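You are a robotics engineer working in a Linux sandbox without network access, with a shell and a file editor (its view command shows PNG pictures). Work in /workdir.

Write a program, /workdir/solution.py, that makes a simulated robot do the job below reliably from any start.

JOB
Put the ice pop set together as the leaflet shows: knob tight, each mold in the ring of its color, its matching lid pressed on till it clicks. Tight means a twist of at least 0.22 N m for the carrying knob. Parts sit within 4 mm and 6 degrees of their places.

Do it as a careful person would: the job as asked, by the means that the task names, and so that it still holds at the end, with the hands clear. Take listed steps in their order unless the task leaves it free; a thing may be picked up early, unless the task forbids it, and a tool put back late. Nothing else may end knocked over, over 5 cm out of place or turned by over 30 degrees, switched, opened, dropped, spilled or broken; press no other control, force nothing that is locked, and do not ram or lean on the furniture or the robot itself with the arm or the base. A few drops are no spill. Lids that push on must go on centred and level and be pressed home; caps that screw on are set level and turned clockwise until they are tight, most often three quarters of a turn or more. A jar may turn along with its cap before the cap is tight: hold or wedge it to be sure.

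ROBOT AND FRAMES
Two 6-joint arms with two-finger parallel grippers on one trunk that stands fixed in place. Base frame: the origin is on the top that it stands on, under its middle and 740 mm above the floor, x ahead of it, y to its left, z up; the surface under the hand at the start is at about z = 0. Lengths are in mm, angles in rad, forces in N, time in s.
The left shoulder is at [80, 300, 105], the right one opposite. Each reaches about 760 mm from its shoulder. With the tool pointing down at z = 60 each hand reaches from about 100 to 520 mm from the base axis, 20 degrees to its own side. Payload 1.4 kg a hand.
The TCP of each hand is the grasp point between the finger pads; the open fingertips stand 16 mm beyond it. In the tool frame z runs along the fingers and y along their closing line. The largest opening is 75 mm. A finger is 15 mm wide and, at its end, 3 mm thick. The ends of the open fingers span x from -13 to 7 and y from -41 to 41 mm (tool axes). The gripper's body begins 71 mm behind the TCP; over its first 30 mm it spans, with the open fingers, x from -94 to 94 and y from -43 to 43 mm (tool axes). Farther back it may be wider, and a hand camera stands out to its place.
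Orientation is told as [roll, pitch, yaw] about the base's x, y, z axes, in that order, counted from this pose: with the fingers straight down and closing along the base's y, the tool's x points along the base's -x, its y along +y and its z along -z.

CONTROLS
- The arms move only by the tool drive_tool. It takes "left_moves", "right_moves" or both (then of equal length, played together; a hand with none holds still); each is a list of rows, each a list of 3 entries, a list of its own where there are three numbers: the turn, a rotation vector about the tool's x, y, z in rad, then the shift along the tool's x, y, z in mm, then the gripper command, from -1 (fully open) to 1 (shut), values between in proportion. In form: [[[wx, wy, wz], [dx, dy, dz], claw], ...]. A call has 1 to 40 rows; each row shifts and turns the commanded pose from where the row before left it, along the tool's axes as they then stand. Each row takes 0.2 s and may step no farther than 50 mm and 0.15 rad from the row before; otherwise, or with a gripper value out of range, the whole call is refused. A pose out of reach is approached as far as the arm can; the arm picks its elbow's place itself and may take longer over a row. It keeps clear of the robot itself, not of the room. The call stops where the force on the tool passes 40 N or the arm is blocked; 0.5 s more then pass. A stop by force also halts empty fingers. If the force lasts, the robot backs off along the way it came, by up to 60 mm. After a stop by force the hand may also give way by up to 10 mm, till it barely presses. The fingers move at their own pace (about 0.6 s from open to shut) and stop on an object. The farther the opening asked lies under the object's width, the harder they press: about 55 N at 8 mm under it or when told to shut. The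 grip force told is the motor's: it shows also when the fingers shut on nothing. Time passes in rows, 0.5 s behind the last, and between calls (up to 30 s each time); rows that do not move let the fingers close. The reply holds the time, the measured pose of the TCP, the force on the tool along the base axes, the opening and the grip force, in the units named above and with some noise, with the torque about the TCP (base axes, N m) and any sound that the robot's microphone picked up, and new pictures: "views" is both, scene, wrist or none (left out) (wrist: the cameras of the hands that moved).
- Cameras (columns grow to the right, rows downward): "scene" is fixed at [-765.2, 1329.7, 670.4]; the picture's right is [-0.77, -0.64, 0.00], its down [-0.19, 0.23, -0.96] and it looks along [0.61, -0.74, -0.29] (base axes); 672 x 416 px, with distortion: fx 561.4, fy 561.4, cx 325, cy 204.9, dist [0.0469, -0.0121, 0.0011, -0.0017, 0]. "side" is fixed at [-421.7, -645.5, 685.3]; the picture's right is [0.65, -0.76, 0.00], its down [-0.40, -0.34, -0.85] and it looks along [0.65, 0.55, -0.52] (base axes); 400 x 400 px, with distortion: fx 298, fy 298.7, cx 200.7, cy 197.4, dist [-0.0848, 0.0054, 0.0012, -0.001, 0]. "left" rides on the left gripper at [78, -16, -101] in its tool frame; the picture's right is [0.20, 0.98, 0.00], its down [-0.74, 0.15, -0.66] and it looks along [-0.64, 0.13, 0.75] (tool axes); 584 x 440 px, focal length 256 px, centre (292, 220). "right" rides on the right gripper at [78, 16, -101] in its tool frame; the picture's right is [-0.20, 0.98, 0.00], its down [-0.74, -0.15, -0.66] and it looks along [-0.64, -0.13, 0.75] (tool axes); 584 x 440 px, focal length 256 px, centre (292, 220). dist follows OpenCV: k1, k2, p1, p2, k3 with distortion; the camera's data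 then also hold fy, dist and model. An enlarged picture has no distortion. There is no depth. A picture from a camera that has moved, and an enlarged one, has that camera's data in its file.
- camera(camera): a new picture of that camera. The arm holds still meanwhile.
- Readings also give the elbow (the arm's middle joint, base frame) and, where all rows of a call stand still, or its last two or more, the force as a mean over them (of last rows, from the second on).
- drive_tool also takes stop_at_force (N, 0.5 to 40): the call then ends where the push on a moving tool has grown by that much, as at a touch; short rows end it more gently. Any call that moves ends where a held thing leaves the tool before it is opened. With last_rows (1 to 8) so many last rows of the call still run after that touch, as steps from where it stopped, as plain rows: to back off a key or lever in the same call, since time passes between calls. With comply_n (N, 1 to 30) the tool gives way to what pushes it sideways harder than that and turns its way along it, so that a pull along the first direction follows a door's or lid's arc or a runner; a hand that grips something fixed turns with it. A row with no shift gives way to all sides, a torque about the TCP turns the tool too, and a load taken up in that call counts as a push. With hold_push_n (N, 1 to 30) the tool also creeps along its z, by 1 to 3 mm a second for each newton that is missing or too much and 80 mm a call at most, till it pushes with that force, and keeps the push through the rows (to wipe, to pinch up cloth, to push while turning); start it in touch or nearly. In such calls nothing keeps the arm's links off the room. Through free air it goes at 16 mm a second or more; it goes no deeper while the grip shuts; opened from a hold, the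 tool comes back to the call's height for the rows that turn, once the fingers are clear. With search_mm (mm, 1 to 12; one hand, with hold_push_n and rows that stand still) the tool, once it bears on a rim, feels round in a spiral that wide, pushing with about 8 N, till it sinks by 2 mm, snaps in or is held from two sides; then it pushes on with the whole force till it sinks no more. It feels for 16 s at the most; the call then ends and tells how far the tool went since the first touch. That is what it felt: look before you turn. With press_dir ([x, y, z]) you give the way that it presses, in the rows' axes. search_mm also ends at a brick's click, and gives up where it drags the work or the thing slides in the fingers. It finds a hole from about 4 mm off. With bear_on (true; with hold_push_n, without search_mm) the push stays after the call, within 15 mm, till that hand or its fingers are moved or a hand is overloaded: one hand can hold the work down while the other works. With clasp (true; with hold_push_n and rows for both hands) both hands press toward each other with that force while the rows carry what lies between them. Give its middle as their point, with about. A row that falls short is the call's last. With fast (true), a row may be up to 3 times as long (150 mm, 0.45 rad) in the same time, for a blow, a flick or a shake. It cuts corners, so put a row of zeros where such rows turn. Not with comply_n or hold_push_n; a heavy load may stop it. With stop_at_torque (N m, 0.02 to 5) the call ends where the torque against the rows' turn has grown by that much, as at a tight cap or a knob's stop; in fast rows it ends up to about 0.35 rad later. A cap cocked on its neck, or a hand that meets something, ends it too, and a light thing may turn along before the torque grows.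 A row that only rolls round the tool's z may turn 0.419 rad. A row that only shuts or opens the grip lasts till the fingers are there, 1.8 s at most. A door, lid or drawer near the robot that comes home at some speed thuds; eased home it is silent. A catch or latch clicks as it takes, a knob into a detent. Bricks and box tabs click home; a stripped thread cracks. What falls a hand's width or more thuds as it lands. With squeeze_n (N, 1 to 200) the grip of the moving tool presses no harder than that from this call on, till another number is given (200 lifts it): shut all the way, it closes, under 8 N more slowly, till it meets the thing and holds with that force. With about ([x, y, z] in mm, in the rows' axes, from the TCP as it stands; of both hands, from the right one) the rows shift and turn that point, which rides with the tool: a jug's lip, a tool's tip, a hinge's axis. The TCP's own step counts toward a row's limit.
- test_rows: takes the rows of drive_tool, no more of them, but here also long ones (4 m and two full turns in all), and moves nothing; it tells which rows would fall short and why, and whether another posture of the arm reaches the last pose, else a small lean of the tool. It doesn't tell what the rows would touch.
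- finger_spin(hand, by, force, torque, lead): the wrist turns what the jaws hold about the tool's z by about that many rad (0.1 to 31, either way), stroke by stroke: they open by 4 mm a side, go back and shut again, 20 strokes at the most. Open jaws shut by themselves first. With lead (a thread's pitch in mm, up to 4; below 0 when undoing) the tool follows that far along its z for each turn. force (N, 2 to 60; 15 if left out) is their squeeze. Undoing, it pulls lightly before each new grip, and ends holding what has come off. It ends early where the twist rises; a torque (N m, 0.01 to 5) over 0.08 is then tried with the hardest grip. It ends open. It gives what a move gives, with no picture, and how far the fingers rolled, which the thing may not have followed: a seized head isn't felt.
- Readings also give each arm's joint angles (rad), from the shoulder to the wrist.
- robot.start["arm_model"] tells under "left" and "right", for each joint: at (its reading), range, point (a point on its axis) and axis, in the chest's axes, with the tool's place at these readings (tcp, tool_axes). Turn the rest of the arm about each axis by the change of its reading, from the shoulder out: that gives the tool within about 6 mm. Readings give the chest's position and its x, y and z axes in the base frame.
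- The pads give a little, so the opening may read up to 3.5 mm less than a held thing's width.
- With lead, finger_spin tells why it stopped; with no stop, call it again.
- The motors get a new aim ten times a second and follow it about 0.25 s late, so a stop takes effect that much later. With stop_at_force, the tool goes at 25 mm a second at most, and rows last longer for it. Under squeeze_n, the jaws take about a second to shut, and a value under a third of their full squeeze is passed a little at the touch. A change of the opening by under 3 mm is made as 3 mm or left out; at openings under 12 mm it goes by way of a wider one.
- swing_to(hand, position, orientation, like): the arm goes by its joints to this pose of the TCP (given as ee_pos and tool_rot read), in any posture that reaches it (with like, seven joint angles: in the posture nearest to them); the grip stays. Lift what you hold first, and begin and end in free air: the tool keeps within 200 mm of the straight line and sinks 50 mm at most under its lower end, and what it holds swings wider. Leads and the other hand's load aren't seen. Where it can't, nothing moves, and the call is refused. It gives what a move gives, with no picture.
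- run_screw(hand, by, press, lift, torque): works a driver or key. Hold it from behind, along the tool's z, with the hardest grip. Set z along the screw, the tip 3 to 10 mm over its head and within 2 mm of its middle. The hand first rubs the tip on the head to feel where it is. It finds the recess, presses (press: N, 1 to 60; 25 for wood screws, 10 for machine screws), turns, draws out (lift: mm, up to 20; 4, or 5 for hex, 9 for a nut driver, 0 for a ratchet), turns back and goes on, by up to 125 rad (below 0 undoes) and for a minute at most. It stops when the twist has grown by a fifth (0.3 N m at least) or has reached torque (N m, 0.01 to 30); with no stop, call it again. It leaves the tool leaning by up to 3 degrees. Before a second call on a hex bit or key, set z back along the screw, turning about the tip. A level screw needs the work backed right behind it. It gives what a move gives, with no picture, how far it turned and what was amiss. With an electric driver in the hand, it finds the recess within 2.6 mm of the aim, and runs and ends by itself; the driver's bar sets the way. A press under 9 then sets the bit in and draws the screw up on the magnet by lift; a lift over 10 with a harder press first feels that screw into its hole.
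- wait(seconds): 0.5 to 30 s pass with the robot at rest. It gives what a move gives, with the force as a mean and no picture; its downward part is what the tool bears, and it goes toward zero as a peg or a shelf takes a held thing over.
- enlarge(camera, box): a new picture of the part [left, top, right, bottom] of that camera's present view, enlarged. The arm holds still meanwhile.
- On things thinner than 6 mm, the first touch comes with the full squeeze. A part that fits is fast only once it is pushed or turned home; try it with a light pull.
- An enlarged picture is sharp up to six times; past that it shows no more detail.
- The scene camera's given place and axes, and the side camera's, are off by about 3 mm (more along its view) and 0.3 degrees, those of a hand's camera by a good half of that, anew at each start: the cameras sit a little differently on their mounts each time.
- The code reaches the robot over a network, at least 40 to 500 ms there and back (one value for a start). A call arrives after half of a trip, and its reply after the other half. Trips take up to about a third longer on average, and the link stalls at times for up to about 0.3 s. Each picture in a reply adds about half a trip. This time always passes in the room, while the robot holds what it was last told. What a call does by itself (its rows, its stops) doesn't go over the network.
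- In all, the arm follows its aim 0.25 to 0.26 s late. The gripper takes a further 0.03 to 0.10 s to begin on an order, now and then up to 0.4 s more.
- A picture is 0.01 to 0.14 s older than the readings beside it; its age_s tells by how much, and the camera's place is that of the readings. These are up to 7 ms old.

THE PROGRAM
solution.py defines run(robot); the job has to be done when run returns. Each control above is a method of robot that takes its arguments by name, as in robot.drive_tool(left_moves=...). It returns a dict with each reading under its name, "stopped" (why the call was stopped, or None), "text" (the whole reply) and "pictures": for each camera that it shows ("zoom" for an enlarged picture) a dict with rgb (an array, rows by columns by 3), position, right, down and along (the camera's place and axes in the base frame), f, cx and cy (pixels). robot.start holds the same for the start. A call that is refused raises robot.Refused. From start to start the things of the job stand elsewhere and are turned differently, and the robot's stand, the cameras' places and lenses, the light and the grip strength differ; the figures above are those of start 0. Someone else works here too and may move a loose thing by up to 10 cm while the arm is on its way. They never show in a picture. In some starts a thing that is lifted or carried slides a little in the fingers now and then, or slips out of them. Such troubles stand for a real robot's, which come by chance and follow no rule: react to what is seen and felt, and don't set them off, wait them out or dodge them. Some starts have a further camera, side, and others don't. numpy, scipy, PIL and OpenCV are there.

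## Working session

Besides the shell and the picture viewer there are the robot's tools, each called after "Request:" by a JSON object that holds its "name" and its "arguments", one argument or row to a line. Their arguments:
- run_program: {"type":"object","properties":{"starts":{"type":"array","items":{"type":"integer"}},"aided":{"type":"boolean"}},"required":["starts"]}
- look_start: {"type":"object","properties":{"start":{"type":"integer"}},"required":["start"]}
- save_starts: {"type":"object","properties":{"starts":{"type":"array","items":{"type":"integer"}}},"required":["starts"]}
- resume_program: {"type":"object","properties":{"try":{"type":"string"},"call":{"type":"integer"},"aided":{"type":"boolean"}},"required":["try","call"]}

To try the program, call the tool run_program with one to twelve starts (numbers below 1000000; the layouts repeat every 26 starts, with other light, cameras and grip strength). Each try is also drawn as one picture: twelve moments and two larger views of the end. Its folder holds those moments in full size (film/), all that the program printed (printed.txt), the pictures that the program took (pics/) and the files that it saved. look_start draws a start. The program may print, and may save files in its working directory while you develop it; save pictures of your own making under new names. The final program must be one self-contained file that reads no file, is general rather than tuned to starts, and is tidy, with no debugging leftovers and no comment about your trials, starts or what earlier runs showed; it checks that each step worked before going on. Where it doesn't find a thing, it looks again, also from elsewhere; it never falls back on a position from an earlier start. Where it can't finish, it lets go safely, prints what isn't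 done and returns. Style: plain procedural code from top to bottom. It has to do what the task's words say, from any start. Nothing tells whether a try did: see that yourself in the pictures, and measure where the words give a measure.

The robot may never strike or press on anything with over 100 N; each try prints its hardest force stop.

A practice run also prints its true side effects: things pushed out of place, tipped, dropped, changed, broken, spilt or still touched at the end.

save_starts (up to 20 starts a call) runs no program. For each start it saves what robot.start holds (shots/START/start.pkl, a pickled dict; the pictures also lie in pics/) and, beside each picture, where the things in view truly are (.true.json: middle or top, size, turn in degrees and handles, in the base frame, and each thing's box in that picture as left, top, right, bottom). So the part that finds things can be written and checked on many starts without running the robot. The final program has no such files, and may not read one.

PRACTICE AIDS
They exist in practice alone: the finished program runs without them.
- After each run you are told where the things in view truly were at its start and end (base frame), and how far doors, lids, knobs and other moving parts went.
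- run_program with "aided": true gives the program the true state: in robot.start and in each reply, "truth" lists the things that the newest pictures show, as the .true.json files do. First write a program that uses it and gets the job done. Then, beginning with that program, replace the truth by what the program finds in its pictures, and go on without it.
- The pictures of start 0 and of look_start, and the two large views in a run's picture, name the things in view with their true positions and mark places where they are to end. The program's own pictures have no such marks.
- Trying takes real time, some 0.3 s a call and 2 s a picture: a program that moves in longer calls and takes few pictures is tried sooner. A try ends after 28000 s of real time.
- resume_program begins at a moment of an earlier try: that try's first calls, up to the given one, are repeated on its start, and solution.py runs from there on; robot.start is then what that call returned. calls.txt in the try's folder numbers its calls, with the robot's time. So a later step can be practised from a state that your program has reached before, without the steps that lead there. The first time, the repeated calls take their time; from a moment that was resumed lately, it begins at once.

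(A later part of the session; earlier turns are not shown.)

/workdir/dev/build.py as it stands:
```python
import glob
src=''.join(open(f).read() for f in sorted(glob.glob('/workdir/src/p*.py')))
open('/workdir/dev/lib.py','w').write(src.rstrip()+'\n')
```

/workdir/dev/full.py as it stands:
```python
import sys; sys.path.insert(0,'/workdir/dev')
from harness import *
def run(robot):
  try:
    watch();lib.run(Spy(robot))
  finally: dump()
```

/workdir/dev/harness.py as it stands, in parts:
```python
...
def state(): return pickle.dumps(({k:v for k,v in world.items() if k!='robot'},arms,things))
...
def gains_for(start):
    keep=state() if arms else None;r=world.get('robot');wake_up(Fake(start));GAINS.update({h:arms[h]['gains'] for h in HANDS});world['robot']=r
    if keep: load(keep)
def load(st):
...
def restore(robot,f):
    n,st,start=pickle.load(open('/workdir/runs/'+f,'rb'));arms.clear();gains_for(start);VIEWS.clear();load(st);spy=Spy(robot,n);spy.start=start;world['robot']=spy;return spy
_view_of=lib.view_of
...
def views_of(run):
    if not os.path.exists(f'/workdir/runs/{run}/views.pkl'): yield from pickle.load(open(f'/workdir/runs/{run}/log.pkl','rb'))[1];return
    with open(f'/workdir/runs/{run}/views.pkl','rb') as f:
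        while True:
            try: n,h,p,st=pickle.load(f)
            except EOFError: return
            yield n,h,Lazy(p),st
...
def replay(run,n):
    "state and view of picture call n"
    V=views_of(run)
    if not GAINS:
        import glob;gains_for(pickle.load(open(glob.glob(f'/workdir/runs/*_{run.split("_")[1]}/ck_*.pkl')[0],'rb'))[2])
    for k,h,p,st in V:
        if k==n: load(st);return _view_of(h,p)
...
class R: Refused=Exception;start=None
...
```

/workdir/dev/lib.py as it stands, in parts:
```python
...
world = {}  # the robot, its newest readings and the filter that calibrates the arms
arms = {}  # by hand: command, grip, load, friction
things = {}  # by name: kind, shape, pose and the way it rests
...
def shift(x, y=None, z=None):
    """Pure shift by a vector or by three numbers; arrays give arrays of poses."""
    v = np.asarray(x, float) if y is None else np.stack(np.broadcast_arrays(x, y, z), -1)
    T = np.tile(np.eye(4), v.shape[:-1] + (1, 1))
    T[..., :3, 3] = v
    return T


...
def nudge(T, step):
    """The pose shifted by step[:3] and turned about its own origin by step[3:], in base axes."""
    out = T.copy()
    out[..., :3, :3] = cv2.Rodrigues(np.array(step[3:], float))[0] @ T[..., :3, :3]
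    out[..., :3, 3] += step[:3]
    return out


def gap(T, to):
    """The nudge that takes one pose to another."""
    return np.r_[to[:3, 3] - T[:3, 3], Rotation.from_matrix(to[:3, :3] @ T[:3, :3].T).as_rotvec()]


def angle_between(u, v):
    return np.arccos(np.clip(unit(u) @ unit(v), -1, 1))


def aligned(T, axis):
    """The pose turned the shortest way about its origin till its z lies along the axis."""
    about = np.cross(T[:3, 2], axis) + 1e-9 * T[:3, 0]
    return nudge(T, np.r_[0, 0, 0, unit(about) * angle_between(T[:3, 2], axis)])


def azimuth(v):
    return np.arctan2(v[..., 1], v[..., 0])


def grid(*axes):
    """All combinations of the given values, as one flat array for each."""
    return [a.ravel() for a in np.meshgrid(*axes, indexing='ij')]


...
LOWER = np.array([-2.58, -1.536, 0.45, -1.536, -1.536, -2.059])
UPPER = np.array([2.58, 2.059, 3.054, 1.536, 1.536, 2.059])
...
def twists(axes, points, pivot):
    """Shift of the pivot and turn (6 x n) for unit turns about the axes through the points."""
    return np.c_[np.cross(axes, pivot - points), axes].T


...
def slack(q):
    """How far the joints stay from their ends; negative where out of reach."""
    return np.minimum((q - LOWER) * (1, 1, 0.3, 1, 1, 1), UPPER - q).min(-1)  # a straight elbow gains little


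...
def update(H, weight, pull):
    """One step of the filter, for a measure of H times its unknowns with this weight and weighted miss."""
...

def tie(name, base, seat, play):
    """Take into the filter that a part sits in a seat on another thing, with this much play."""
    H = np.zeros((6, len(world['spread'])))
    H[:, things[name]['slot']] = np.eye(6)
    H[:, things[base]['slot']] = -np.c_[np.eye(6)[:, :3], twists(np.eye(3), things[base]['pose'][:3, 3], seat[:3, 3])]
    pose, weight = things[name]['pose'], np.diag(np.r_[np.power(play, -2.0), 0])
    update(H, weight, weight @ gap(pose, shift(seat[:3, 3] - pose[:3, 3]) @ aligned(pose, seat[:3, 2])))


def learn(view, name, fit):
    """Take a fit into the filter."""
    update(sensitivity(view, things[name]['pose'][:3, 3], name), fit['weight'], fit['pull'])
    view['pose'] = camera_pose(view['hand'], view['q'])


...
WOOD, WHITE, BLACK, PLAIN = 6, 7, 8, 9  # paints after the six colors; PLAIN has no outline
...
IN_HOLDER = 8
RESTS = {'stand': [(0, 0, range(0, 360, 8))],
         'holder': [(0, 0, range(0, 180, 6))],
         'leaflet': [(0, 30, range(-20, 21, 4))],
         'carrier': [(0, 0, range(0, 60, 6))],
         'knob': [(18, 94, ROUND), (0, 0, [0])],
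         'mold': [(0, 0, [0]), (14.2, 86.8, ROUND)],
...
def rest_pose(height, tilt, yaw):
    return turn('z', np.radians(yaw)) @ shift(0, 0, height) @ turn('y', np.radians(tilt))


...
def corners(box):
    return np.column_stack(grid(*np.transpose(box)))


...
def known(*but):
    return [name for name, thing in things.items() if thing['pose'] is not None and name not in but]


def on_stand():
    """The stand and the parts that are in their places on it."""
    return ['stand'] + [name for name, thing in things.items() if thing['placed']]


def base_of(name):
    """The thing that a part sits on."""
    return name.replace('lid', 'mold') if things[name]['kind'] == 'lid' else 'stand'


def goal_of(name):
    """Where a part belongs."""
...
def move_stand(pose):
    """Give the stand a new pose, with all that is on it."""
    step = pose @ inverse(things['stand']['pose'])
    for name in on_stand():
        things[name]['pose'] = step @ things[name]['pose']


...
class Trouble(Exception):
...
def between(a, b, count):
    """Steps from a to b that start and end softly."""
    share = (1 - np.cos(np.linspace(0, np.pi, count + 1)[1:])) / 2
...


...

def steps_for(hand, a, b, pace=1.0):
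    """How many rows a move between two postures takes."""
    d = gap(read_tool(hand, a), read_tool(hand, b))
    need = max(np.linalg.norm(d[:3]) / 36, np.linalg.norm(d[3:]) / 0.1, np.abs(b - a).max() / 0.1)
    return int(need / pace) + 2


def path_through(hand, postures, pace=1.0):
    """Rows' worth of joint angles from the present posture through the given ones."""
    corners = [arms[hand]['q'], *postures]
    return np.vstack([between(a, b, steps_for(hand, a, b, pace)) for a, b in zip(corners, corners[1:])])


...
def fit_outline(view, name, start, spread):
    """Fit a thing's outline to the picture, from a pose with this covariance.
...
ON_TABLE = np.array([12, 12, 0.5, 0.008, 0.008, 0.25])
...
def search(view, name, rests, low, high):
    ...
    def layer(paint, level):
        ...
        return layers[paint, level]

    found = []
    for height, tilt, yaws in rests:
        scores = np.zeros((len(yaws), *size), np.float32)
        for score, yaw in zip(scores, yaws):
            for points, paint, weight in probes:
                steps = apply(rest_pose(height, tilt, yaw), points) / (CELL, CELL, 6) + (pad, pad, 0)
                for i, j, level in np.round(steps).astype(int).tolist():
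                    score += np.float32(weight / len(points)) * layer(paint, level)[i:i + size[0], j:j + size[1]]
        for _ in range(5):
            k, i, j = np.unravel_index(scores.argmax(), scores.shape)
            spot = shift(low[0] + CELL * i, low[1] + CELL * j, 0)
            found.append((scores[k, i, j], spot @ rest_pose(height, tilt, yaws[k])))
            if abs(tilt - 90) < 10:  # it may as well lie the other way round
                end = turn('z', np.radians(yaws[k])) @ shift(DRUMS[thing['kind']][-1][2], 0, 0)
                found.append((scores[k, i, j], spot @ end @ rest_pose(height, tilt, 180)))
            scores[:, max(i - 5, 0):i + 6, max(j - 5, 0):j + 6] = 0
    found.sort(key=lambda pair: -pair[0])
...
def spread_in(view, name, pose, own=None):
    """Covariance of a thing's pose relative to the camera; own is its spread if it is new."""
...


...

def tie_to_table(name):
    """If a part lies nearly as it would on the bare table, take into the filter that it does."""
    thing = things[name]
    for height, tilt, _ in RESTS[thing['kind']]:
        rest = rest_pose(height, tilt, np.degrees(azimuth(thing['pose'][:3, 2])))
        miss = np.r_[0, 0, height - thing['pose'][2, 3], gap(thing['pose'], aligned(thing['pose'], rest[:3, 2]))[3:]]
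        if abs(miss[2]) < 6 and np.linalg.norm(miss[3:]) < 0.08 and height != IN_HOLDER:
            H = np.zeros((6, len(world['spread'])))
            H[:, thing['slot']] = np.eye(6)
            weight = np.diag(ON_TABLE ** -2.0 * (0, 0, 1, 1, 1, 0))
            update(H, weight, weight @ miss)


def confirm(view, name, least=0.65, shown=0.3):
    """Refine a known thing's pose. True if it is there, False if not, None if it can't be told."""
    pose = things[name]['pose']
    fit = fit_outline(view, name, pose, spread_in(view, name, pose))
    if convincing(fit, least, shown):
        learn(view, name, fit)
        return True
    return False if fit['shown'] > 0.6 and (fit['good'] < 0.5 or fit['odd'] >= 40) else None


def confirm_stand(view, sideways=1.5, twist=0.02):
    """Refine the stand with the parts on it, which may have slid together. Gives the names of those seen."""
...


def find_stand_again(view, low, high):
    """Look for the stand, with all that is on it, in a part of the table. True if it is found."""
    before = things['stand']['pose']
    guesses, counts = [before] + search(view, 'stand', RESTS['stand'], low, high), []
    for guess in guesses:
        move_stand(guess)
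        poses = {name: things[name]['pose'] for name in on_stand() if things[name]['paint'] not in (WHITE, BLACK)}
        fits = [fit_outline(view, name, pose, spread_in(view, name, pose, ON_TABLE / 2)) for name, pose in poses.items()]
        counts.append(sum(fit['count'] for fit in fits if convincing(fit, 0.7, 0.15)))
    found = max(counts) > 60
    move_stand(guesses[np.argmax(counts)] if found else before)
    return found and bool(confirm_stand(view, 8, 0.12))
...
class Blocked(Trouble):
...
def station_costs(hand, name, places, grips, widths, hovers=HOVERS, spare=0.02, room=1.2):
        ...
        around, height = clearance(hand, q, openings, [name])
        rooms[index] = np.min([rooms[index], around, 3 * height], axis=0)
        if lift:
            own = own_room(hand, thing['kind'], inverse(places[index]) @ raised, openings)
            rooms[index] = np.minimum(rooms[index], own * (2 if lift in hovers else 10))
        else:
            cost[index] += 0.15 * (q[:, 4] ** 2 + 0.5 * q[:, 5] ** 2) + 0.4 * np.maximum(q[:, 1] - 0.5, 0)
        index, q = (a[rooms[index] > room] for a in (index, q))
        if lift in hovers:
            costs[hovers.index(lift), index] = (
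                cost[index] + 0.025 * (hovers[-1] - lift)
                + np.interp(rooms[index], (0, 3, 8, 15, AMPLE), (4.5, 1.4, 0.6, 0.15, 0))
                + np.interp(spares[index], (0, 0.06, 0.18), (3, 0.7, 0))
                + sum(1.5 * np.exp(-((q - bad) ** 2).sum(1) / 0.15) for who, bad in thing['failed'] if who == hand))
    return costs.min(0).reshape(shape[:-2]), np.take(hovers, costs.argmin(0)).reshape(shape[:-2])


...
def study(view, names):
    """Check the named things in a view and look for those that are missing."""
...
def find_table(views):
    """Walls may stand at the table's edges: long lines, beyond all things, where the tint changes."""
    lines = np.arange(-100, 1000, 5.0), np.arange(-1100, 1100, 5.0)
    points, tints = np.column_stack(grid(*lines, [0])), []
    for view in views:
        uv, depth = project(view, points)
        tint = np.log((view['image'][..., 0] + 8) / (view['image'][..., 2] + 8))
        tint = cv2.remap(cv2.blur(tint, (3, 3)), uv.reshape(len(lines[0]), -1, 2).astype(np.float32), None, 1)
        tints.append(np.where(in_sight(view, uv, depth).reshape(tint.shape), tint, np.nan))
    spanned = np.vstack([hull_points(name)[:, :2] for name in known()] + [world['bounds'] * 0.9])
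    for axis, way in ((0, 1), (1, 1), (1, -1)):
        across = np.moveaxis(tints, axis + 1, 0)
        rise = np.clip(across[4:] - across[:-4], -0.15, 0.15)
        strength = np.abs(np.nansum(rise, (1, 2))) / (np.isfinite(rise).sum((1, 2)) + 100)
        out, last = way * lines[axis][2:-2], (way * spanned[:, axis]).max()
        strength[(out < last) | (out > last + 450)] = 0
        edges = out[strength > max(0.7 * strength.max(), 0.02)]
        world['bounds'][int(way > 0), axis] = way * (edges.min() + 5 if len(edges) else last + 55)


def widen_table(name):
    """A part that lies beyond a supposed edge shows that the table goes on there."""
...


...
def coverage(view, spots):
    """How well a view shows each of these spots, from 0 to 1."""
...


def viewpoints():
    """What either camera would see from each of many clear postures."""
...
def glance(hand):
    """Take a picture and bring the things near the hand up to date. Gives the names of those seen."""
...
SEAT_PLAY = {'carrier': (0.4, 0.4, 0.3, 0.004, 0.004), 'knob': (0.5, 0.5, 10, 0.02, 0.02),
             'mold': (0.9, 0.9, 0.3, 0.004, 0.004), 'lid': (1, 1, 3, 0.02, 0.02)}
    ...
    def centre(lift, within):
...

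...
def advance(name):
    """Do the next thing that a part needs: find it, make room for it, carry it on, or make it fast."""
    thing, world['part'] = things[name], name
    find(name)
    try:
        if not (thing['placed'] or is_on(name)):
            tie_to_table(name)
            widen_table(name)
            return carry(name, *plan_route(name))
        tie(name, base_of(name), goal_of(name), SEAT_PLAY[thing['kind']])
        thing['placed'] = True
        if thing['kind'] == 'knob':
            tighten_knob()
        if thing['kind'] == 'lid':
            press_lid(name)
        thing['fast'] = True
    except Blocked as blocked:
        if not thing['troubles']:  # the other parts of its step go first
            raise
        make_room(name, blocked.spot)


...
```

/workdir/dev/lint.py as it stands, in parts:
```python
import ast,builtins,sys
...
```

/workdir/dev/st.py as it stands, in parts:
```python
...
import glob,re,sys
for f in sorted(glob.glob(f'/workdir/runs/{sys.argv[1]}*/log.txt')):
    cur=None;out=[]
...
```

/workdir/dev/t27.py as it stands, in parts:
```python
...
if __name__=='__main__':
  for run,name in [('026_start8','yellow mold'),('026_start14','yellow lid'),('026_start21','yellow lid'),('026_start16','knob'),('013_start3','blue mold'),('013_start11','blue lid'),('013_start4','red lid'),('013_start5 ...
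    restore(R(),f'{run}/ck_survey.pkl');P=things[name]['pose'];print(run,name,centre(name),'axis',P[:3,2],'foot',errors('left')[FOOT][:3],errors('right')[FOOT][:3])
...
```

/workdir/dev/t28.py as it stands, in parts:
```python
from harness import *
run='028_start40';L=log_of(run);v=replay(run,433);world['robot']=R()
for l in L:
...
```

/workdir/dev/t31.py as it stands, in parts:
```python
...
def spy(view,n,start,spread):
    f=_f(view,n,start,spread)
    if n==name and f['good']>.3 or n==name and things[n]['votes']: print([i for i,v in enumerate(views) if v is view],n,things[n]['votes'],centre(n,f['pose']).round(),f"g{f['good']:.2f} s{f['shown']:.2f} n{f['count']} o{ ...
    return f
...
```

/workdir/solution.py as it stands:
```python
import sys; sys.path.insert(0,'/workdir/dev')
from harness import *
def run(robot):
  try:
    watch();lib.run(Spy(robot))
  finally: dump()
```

View /workdir/v/m.png

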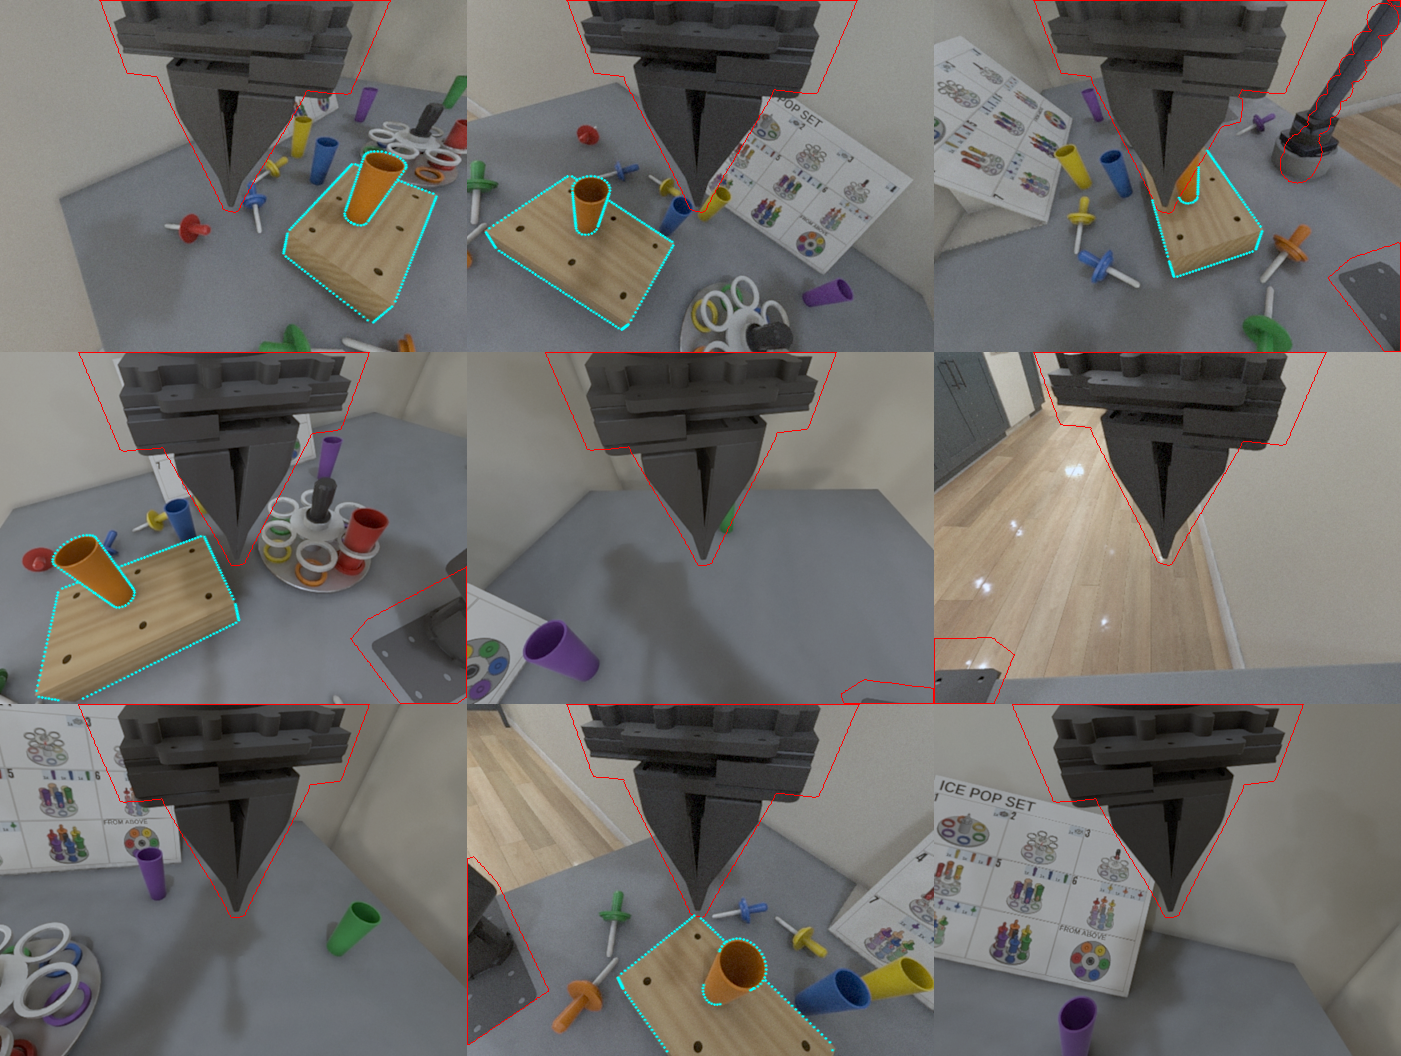

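```bash
cd /workdir/dev && cat > t33.py <<'E'
"displace the belief of the stand and find it again in recorded look views"
from harness import *
from harness import _view_of
import glob
from multiprocessing import Pool
def one(run):
    out=[];gains_for(pickle.load(open(f'/workdir/runs/{run}/ck_survey.pkl','rb'))[2]);world['robot']=R();rng=np.random.default_rng(0);lastn=0
    for n,h,p,st in views_of(run):
        if n<45 or p['f']>300 or n<lastn+40: continue
        load(st)
        if arms[h]['holds'] or arms[h]['opening']>3: continue
        v=_view_of(h,p);S=things['stand']['pose'].copy()
        if coverage(v,S[None,:3,3]+(0,0,30))[0]<.5: continue
        lastn=n;keep=state();res=[]
        for k in range(3):
            load(keep);a=rng.uniform(0,7);r=(100,50,15)[k]
            move_stand(nudge(S,np.r_[r*np.cos(a),r*np.sin(a),0,0,0,rng.uniform(-.5,.5)*r/100]));things['stand']['votes']=1
            study(v,['stand']);d=gap(S,things['stand']['pose']);res.append((things['stand']['votes'],round(float(np.linalg.norm(d[:3])),1),round(float(d[5]),3)))
        out.append(f'{run}:{n} parts {len(on_stand())-1} {res}')
    return '\n'.join(out)
if __name__=='__main__':
    with Pool(2) as p:
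        for r in p.imap(one,[r.split('/')[-1] for r in sorted(glob.glob('/workdir/runs/028_*'))]): r and print(r)
E
OMP_NUM_THREADS=1 python t33.py
```

```text
028_start30:638 parts 13 [(1, 1.9, 0.001), (1, 1.9, 0.001), (1, 1.9, 0.001)]
028_start41:233 parts 1 [(1, 1.0, -0.001), (1, 1.0, -0.001), (1, 1.0, -0.001)]
028_start41:534 parts 11 [(1, 1.0, 0.001), (1, 1.1, 0.0), (1, 1.1, 0.002)]
028_start42:72 parts 1 [(1, 1.2, -0.0), (1, 1.2, -0.0), (1, 1.2, -0.0)]
028_start45:45 parts 0 [(1, 5.2, 0.018), (1, 5.2, 0.018), (1, 5.2, 0.018)]
028_start45:316 parts 3 [(1, 1.0, -0.001), (1, 1.0, -0.001), (1, 1.0, -0.001)]
028_start45:386 parts 4 [(1, 1.1, 0.001), (1, 1.1, 0.001), (1, 1.1, 0.001)]
028_start45:444 parts 4 [(1, 1.4, -0.003), (1, 1.4, -0.003), (1, 1.4, -0.003)]
028_start45:527 parts 4 [(1, 1.5, -0.004), (1, 1.4, -0.004), (1, 1.5, -0.004)]
028_start45:568 parts 4 [(1, 1.0, 0.012), (1, 1.0, 0.012), (1, 1.0, 0.012)]
028_start45:614 parts 4 [(1, 1.3, 0.013), (1, 1.3, 0.013), (1, 1.3, 0.013)]
028_start45:662 parts 4 [(1, 1.5, 0.011), (1, 1.7, 0.011), (1, 1.7, 0.011)]
028_start46:511 parts 9 [(1, 4.4, 0.001), (1, 4.3, 0.001), (1, 4.3, 0.001)]
028_start47:318 parts 4 [(0, 100.0, -0.23), (0, 50.0, -0.242), (0, 15.0, 0.062)]
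028_start47:633 parts 13 [(1, 1.5, 0.01), (1, 1.5, 0.009), (1, 1.4, 0.01)]
```

```bash
cd /workdir/dev && cat > t34.py <<'E'
from harness import *
import glob,re
for d in sorted(glob.glob('/workdir/runs/028_*')):
    run=d.split('/')[-1]
    for l in open(d+'/log.txt'):
        m=re.match(r' *(\d+) +\d+ +glance \w+ False',l)
        if m:
            v=replay(run,int(m[1]));world['robot']=R();S=things['stand']['pose'].copy();a=confirm_stand(v);b=a or confirm_stand(v,5,.04);print(run,l.strip(),a,b,gap(S,things['stand']['pose']))
            if not b:
                for name in on_stand():
                    f=fit_outline(v,name,things[name]['pose'],spread_in(v,name,things[name]['pose']))
                    if f['count']: print('    ',name,f"g{f['good']:.2f} s{f['shown']:.2f} n{f['count']} o{f['odd']:.0f}",gap(things[name]['pose'],f['pose'])[:3])
E
OMP_NUM_THREADS=1 python t34.py
```

```text
028_start29 101    207      glance True False [0.29 6.52 0.02] 0.0 [] [] [0. 0. 0. 0. 0. 0.]
     carrier g1.03 s0.14 n51 o0 [-0.17  0.02 -0.04]
028_start29 415    794      glance True False [2.35 0.47 0.01] [] [] [0. 0. 0. 0. 0. 0.]
     orange mold g1.00 s0.13 n14 o0 [-0.31 -0.02  0.06]
028_start30 98    154      glance True False [0.41 6.85 0.01] -0.02 [] [] [0. 0. 0. 0. 0. 0.]
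     carrier g0.96 s0.08 n26 o0 [-0.    0.48 -0.17]
028_start37 111    184      glance True False [1.61 7.18 0.01] -0.05 [] [] [0. 0. 0. 0. 0. 0.]
     carrier g1.29 s0.06 n27 o0 [ 2.1  -0.85  0.  ]
028_start41 99    181      glance True False [0.64 6.58 0.03] 0.02 [] [] [0. 0. 0. 0. 0. 0.]
     carrier g1.10 s0.11 n46 o0 [ 0.13 -0.31  0.17]
028_start41 282    524      glance True False [ 0.63 -0.05  0.01] [] [] [ 0.4  -0.57  0.    0.    0.    0.  ]
     carrier g0.82 s0.14 n42 o1 [ 0.5  -0.16 -0.02]
     knob g0.85 s0.46 n41 o0 [-0.01  0.01  0.01]
028_start42 120    210      glance True False [0.61 6.85 0.02] -0.01 [] [] [0. 0. 0. 0. 0. 0.]
     carrier g1.08 s0.14 n55 o0 [ 0.31 -1.43 -0.01]
028_start43 92    155      glance True False [1.   7.08 0.02] 0.04 [] [] [0. 0. 0. 0. 0. 0.]
     carrier g1.08 s0.08 n30 o0 [-0.42  0.15 -0.04]
028_start43 516    932      glance True False [1.37 1.77 0.01] [] [] [ 0.68  0.87  0.   -0.    0.    0.  ]
     knob g0.71 s0.29 n18 o0 [-0.05  0.08  0.06]
     yellow mold g0.52 s0.26 n13 o0 [ 0.01  0.66 -0.01]
     green mold g0.92 s0.14 n12 o0 [ 0.67  0.18 -0.23]
028_start46 89    193      glance True False [0.36 7.06 0.01] 0.0 [] [] [0. 0. 0. 0. 0. 0.]
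     carrier g1.26 s0.08 n36 o0 [ 0.31  0.4  -0.02]
028_start46 497   1081      glance True False [ 5.52 61.54  0.01] [] [] [ 0.44 -3.78  0.01  0.    0.    0.  ]
     knob g0.75 s0.30 n22 o0 [ 0.01 -0.55 -0.25]
     yellow mold g0.27 s0.34 n10 o1 [1.59 3.12 0.13]
     green mold g0.04 s0.24 n1 o0 [ 0.48 -0.03 -0.01]
     orange lid g0.05 s0.31 n2 o0 [-0.71  1.01 -0.32]
028_start47 53     88      glance True False [0.18 0.26 0.  ] [] [] [0. 0. 0. 0. 0. 0.]
     stand g0.78 s0.13 n35 o0 [ 0.    0.01 -0.02]
028_start47 76    129      glance True False [1.5  6.87 0.01] 0.01 [] [] [0. 0. 0. 0. 0. 0.]
     carrier g0.97 s0.07 n24 o0 [ 0.93 -0.52  0.2 ]
028_start47 276    486      glance True False [ 0.04 -1.08  0.03] [] [] [-0.18  0.88 -0.   -0.   -0.   -0.  ]
     carrier g0.92 s0.13 n40 o0 [ 0.06  0.01 -0.05]
     knob g0.87 s0.44 n37 o0 [ 0.04  0.03 -0.08]
```

```bash
cd /workdir && awk 'length>112 {print FILENAME":"FNR": "$0}' src/*.py
```

```text
src/p1_geometry.py:272:     H[:, things[base]['slot']] = -np.c_[np.eye(6)[:, :3], twists(np.eye(3), things[base]['pose'][:3, 3], seat[:3, 3])]
src/p4_vision.py:198:     return [other for other, (a, b, depth) in boxes.items() if depth > 20 and (a < high).all() and (b > low).all()]
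src/p4_vision.py:287:                     score += np.float32(weight / len(points)) * layer(paint, level)[i:i + size[0], j:j + size[1]]
src/p4_vision.py:352:         miss = np.r_[0, 0, height - thing['pose'][2, 3], gap(thing['pose'], aligned(thing['pose'], rest[:3, 2]))[3:]]
src/p4_vision.py:383:         poses = {name: things[name]['pose'] for name in on_stand() if things[name]['paint'] not in (WHITE, BLACK)}
src/p4_vision.py:384:         fits = [fit_outline(view, name, pose, spread_in(view, name, pose, ON_TABLE / 2)) for name, pose in poses.items()]
src/p5_planning.py:269:                 + sum(1.5 * np.exp(-((q - bad) ** 2).sum(1) / 0.15) for who, bad in thing['failed'] if who == hand))
src/p6_handling.py:130:     spots = np.column_stack(grid(np.arange(low[0], high[0] - 60, 25), np.arange(low[1] + 30, high[1] - 20, 25), [30]))
src/p6_handling.py:217:     """Of one or more places, the number of that which a grip gets to most easily, and the height to come from."""
```

```bash
cd /workdir && python - <<'E'
def sub(f,a,b):
    s=open(f).read(); assert s.count(a)==1,(f,a,s.count(a)); open(f,'w').write(s.replace(a,b))
P1,P2,P3,P4,P5,P6,P7=[f'src/{n}.py' for n in ('p1_geometry','p2_shapes','p3_motion','p4_vision','p5_planning','p6_handling','p7_job')]
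s=open(P1).read();a=s.index('def tie(');b=s.index('def learn(')
s=s[:a]+'''def tie(name, seat, play, base=None):
    """Take into the filter that a part sits in a seat, on the table or on a base, with this much play."""
    H = np.zeros((6, len(world['spread'])))
    H[:, things[name]['slot']] = np.eye(6)
    if base:
        swings = twists(np.eye(3), things[base]['pose'][:3, 3], seat[:3, 3])
        H[:, things[base]['slot']] = -np.c_[np.eye(6)[:, :3], swings]
    pose, weight = things[name]['pose'], np.diag(np.r_[np.power(play, -2.0), 0])
    update(H, weight, weight @ gap(pose, shift(seat[:3, 3] - pose[:3, 3]) @ aligned(pose, seat[:3, 2])))


'''+s[b:]
open(P1,'w').write(s)
sub(P1,'''    return np.minimum((q - LOWER) * (1, 1, 0.3, 1, 1, 1), UPPER - q).min(-1)  # a straight elbow gains little
''','''    worth = (1, 1, 0.3, 1, 1, 1)  # a nearly straight elbow gains little reach
    return np.minimum((q - LOWER) * worth, UPPER - q).min(-1)
''')
s=open(P4).read();a=s.index('def tie_to_table(');b=s.index('def confirm(')
s=s[:a]+'''def tie_to_table(name):
    """If a part lies nearly as it would on the bare table, take into the filter that it does."""
    pose = things[name]['pose']
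    for height, tilt, _ in RESTS[things[name]['kind']]:
        rest = shift(pose[0, 3], pose[1, 3], 0) @ rest_pose(height, tilt, np.degrees(azimuth(pose[:3, 2])))
        near = abs(pose[2, 3] - height) < 6 and angle_between(pose[:3, 2], rest[:3, 2]) < 0.08
        if near and height != IN_HOLDER:
            tie(name, rest, (np.inf, np.inf, *ON_TABLE[2:5]))


'''+s[b:]
open(P4,'w').write(s)
sub(P7,"tie(name, base_of(name), goal_of(name), SEAT_PLAY[thing['kind']])","tie(name, goal_of(name), SEAT_PLAY[thing['kind']], base_of(name))")
sub(P4,'''    return [other for other, (a, b, depth) in boxes.items() if depth > 20 and (a < high).all() and (b > low).all()]
''','''    return [other for other, (a, b, depth) in boxes.items()
            if depth > 20 and (a < high).all() and (b > low).all()]
''')
sub(P4,'''                for i, j, level in np.round(steps).astype(int).tolist():
                    score += np.float32(weight / len(points)) * layer(paint, level)[i:i + size[0], j:j + size[1]]
''','''                share = np.float32(weight / len(points))
                for i, j, level in np.round(steps).astype(int).tolist():
                    score += share * layer(paint, level)[i:i + size[0], j:j + size[1]]
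''')
sub(P4,'''    for guess in guesses:
        move_stand(guess)
        poses = {name: things[name]['pose'] for name in on_stand() if things[name]['paint'] not in (WHITE, BLACK)}
        fits = [fit_outline(view, name, pose, spread_in(view, name, pose, ON_TABLE / 2)) for name, pose in poses.items()]
''','''    colored = [name for name in on_stand() if things[name]['paint'] not in (WHITE, BLACK)]
    for guess in guesses:
        move_stand(guess)
        poses = {name: things[name]['pose'] for name in colored}
        fits = [fit_outline(view, name, pose, spread_in(view, name, pose, ON_TABLE / 2))
                for name, pose in poses.items()]
''')
sub(P5,'''        if lift in hovers:
            costs[hovers.index(lift), index] = (''','''        if lift in hovers:
            failed = [bad for who, bad in thing['failed'] if who == hand]
            costs[hovers.index(lift), index] = (''')
sub(P5,"for who, bad in thing['failed'] if who == hand))","for bad in failed))")
sub(P6,'''    spots = np.column_stack(grid(np.arange(low[0], high[0] - 60, 25), np.arange(low[1] + 30, high[1] - 20, 25), [30]))
    looks = viewpoints()
''','''    lines = np.arange(low[0], high[0] - 60, 25), np.arange(low[1] + 30, high[1] - 20, 25)
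    spots, looks = np.column_stack(grid(*lines, [30])), viewpoints()
''')
sub(P6,'''"""Of one or more places, the number of that which a grip gets to most easily, and the height to come from."""''','''"""The number of the place that a grip gets to most easily, and the height to come from."""''')
sub(P3,'''    corners = [arms[hand]['q'], *postures]
    return np.vstack([between(a, b, steps_for(hand, a, b, pace)) for a, b in zip(corners, corners[1:])])
''','''    stops = [arms[hand]['q'], *postures]
    return np.vstack([between(a, b, steps_for(hand, a, b)) for a, b in zip(stops, stops[1:])])
''')
sub(P3,"def path_through(hand, postures, pace=1.0):","def path_through(hand, postures):")
sub(P3,"def steps_for(hand, a, b, pace=1.0):","def steps_for(hand, a, b):")
sub(P3,"return int(need / pace) + 2","return int(need) + 2")
sub(P6,'''        rise = np.clip(across[4:] - across[:-4], -0.15, 0.15)
        strength = np.abs(np.nansum(rise, (1, 2))) / (np.isfinite(rise).sum((1, 2)) + 100)
''','''        change = np.clip(across[4:] - across[:-4], -0.15, 0.15)
        strength = np.abs(np.nansum(change, (1, 2))) / (np.isfinite(change).sum((1, 2)) + 100)
''')
E
python dev/build.py && cd dev && python lint.py | grep -v "shadows kind\|unused local"; cat > t35.py <<'E'
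from harness import *
v=replay('028_start40',430);world['robot']=R();glance('right');n='yellow lid'
print(centre(n),things[n]['pose'][:3,2],np.sqrt(np.diag(world['spread'])[things[n]['slot']]));tie_to_table(n);widen_table(n)
print(centre(n),things[n]['pose'][:3,2],np.sqrt(np.diag(world['spread'])[things[n]['slot']]),world['bounds'])
restore(R(),'028_start40/ck_survey.pkl')
for n in known('stand','holder','leaflet'):
    c=centre(n);P=things[n]['pose'];tie_to_table(n);print(n,gap(P,things[n]['pose']))
E
OMP_NUM_THREADS=1 python t35.py; cat t26.py
```

```text
shadows color in list_things
unused {'run', 'kind'}
"offline: plan the whole job from survey checkpoints"
from harness import *
import glob
from multiprocessing import Pool
def plan_all(tag):
    out=[];t0=time.time();bad=0
    for h in HANDS: arms[h]['q']=PARKED
    for n in things:
        if things[n]['pose'] is None and things[n]['kind'] in GRIPS: out.append(n+' unknown');things[n]['pose']=goal_of(n);things[n].update(placed=True,fast=True)
    def carry(n,h,G,w,via):
        lift=easiest(h,n,things[n]['pose'],G,w)[1];c=station_costs(h,n,things[n]['pose'],G,w)[0]
        s=n[0]+n.split()[-1][0]+f':{h[0]}{lean_of(G)}'+(f'w{w:.0f}' if w!=GRIPS[things[n]['kind']][0][0] else '')+(f'h{lift:.0f}' if lift<66 else '')+(f'({c:.1f})' if c>2 else '')+('' if via is None else '>')
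        out.append(s);arms[h]['q']=PARKED
        q=joints_for(h,shift(0,0,lift)@things[n]['pose']@G);world['aim']=h,q;find_way(h,q,min(w+36,75));arms[h].update(q=q,holds=n,width=w);things[n]['held']=inverse(G)
        try:
            P=goal_of(n) if via is None else via;k=things[n]['kind'];S=P@(SIDES[::4] if k=='carrier' and via is None else SIDES)
            b,lift=easiest_for_held(h,S,STAGES[k][:1] if via is None else HOVERS);q=joints_for(h,tool_for(n,S[b],lift));world['aim']=h,q;find_way(h,q,w)
            arms[h].update(q=q,holds=None);old=things[n]['pose'];things[n]['pose']=S[b];find_way(h,PARKED,min(w+20,75))
        finally: arms[h].update(q=PARKED,holds=None)
    def shove(n,h,G,st):
        lift=easiest(h,n,things[n]['pose'],G,-PLAY)[1];c=station_costs(h,n,things[n]['pose'],G,-PLAY)[0];out.append(f'PUSH {n} {h[0]} {st[:2].round()} ({c:.1f})')
        find_way(h,joints_for(h,shift(0,0,lift)@things[n]['pose']@G),16);things[n]['pose']=shift(st*.9)@things[n]['pose']
    lib.shove=shove
    def stub(f):
        def g(*a,**k): raise StopIteration
        return g
    lib.carry=carry;lib.find=lambda n:None;lib.tie=lambda *a:None;lib.reach_round=stub(0);lib.clear_up=lambda:None;lib.print=lambda t:out.append(f'!!{t}!!')
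    def adv(n):
        try: lib.advance(n)
        except StopIteration: things[n]['fast']=True
    for _ in range(70):
        if not undone(): break
        n=min(undone()[0],key=lambda n:things[n]['troubles'])
        if things[n]['troubles']>=8: out.append(f'FAIL {n} {centre(n).round()} axis {things[n]["pose"][:3,2].round(1)}');things[n].update(pose=goal_of(n),placed=True,fast=True);continue
        things[n]['troubles']+=not lib.attempt(adv,n)
    if undone(): out.append('FAIL loop')
    return f'{tag} {time.time()-t0:.0f}s stand {things["stand"]["pose"][:2,3].round()} '+' '.join(out)
def one(run):
    restore(R(),f'{run}/ck_survey.pkl');return plan_all(run)
if __name__=='__main__':
    with Pool(2) as p:
        for r in p.imap(one,sys.argv[1:] or [r.split('/')[-1] for r in sorted(glob.glob('/workdir/runs/013_*')+glob.glob('/workdir/runs/026_*'))]): print(r,flush=True)
    import resource;print(resource.getrusage(resource.RUSAGE_CHILDREN).ru_maxrss)Traceback (most recent call last):
  File "/workdir/dev/t35.py", line 2, in <module>
    v=replay('028_start40',430);world['robot']=R();glance('right');n='yellow lid'
                                                   ~~~~~~^^^^^^^^^
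  File "/workdir/dev/lib.py", line 1603, in glance
    view, held = photograph(hand), arms[hand]['holds']
                 ~~~~~~~~~~^^^^^^
  File "/workdir/dev/lib.py", line 713, in photograph
    return view_of(hand, robot.camera(camera=hand)['pictures'][hand])
                         ^^^^^^^^^^^^
AttributeError: 'R' object has no attribute 'camera'
```

```bash
cd /workdir/dev && sed -i "s/glance('right');n=/lib.photograph=lambda *a:v;glance('right');n=/" t35.py && OMP_NUM_THREADS=1 python t35.py
```

```text
[141.27  84.07  15.32] [ 0.82 -0.48  0.31] [1.37 1.3  1.45 0.03 0.02 0.01]
[141.81  83.61  17.32] [ 0.82 -0.48  0.31] [1.33 1.27 0.54 0.01 0.01 0.01] [[   0.   -765.  ]
 [ 767.68  445.  ]]
carrier [ 0.01 -0.02 -0.06  0.   -0.    0.  ]
knob [-0.02  0.01  0.02 -0.    0.   -0.  ]
red mold [ 0.    0.   -0.03  0.    0.    0.  ]
orange mold [-0.11  0.03  0.02  0.    0.    0.  ]
yellow mold [-0.07  0.    0.13  0.    0.    0.  ]
green mold [-0.08  0.13  0.16 -0.    0.    0.  ]
blue mold [ 0.01  0.04 -0.08  0.   -0.    0.  ]
purple mold [-0.06  0.11  0.07  0.    0.    0.  ]
red lid [ 0.   -0.   -0.02 -0.    0.   -0.  ]
orange lid [ 0.    0.    0.02  0.   -0.    0.  ]
yellow lid [-0.01  0.02  0.1   0.   -0.    0.  ]
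green lid [-0.06 -0.01  0.11 -0.    0.   -0.  ]
blue lid [ 0.02 -0.02 -0.03 -0.   -0.   -0.  ]
purple lid [ 0.   -0.01  0.01 -0.    0.   -0.  ]
```

```bash
cd /workdir && python dev/build.py && cp dev/full.py solution.py
```

```text
(no output)
```

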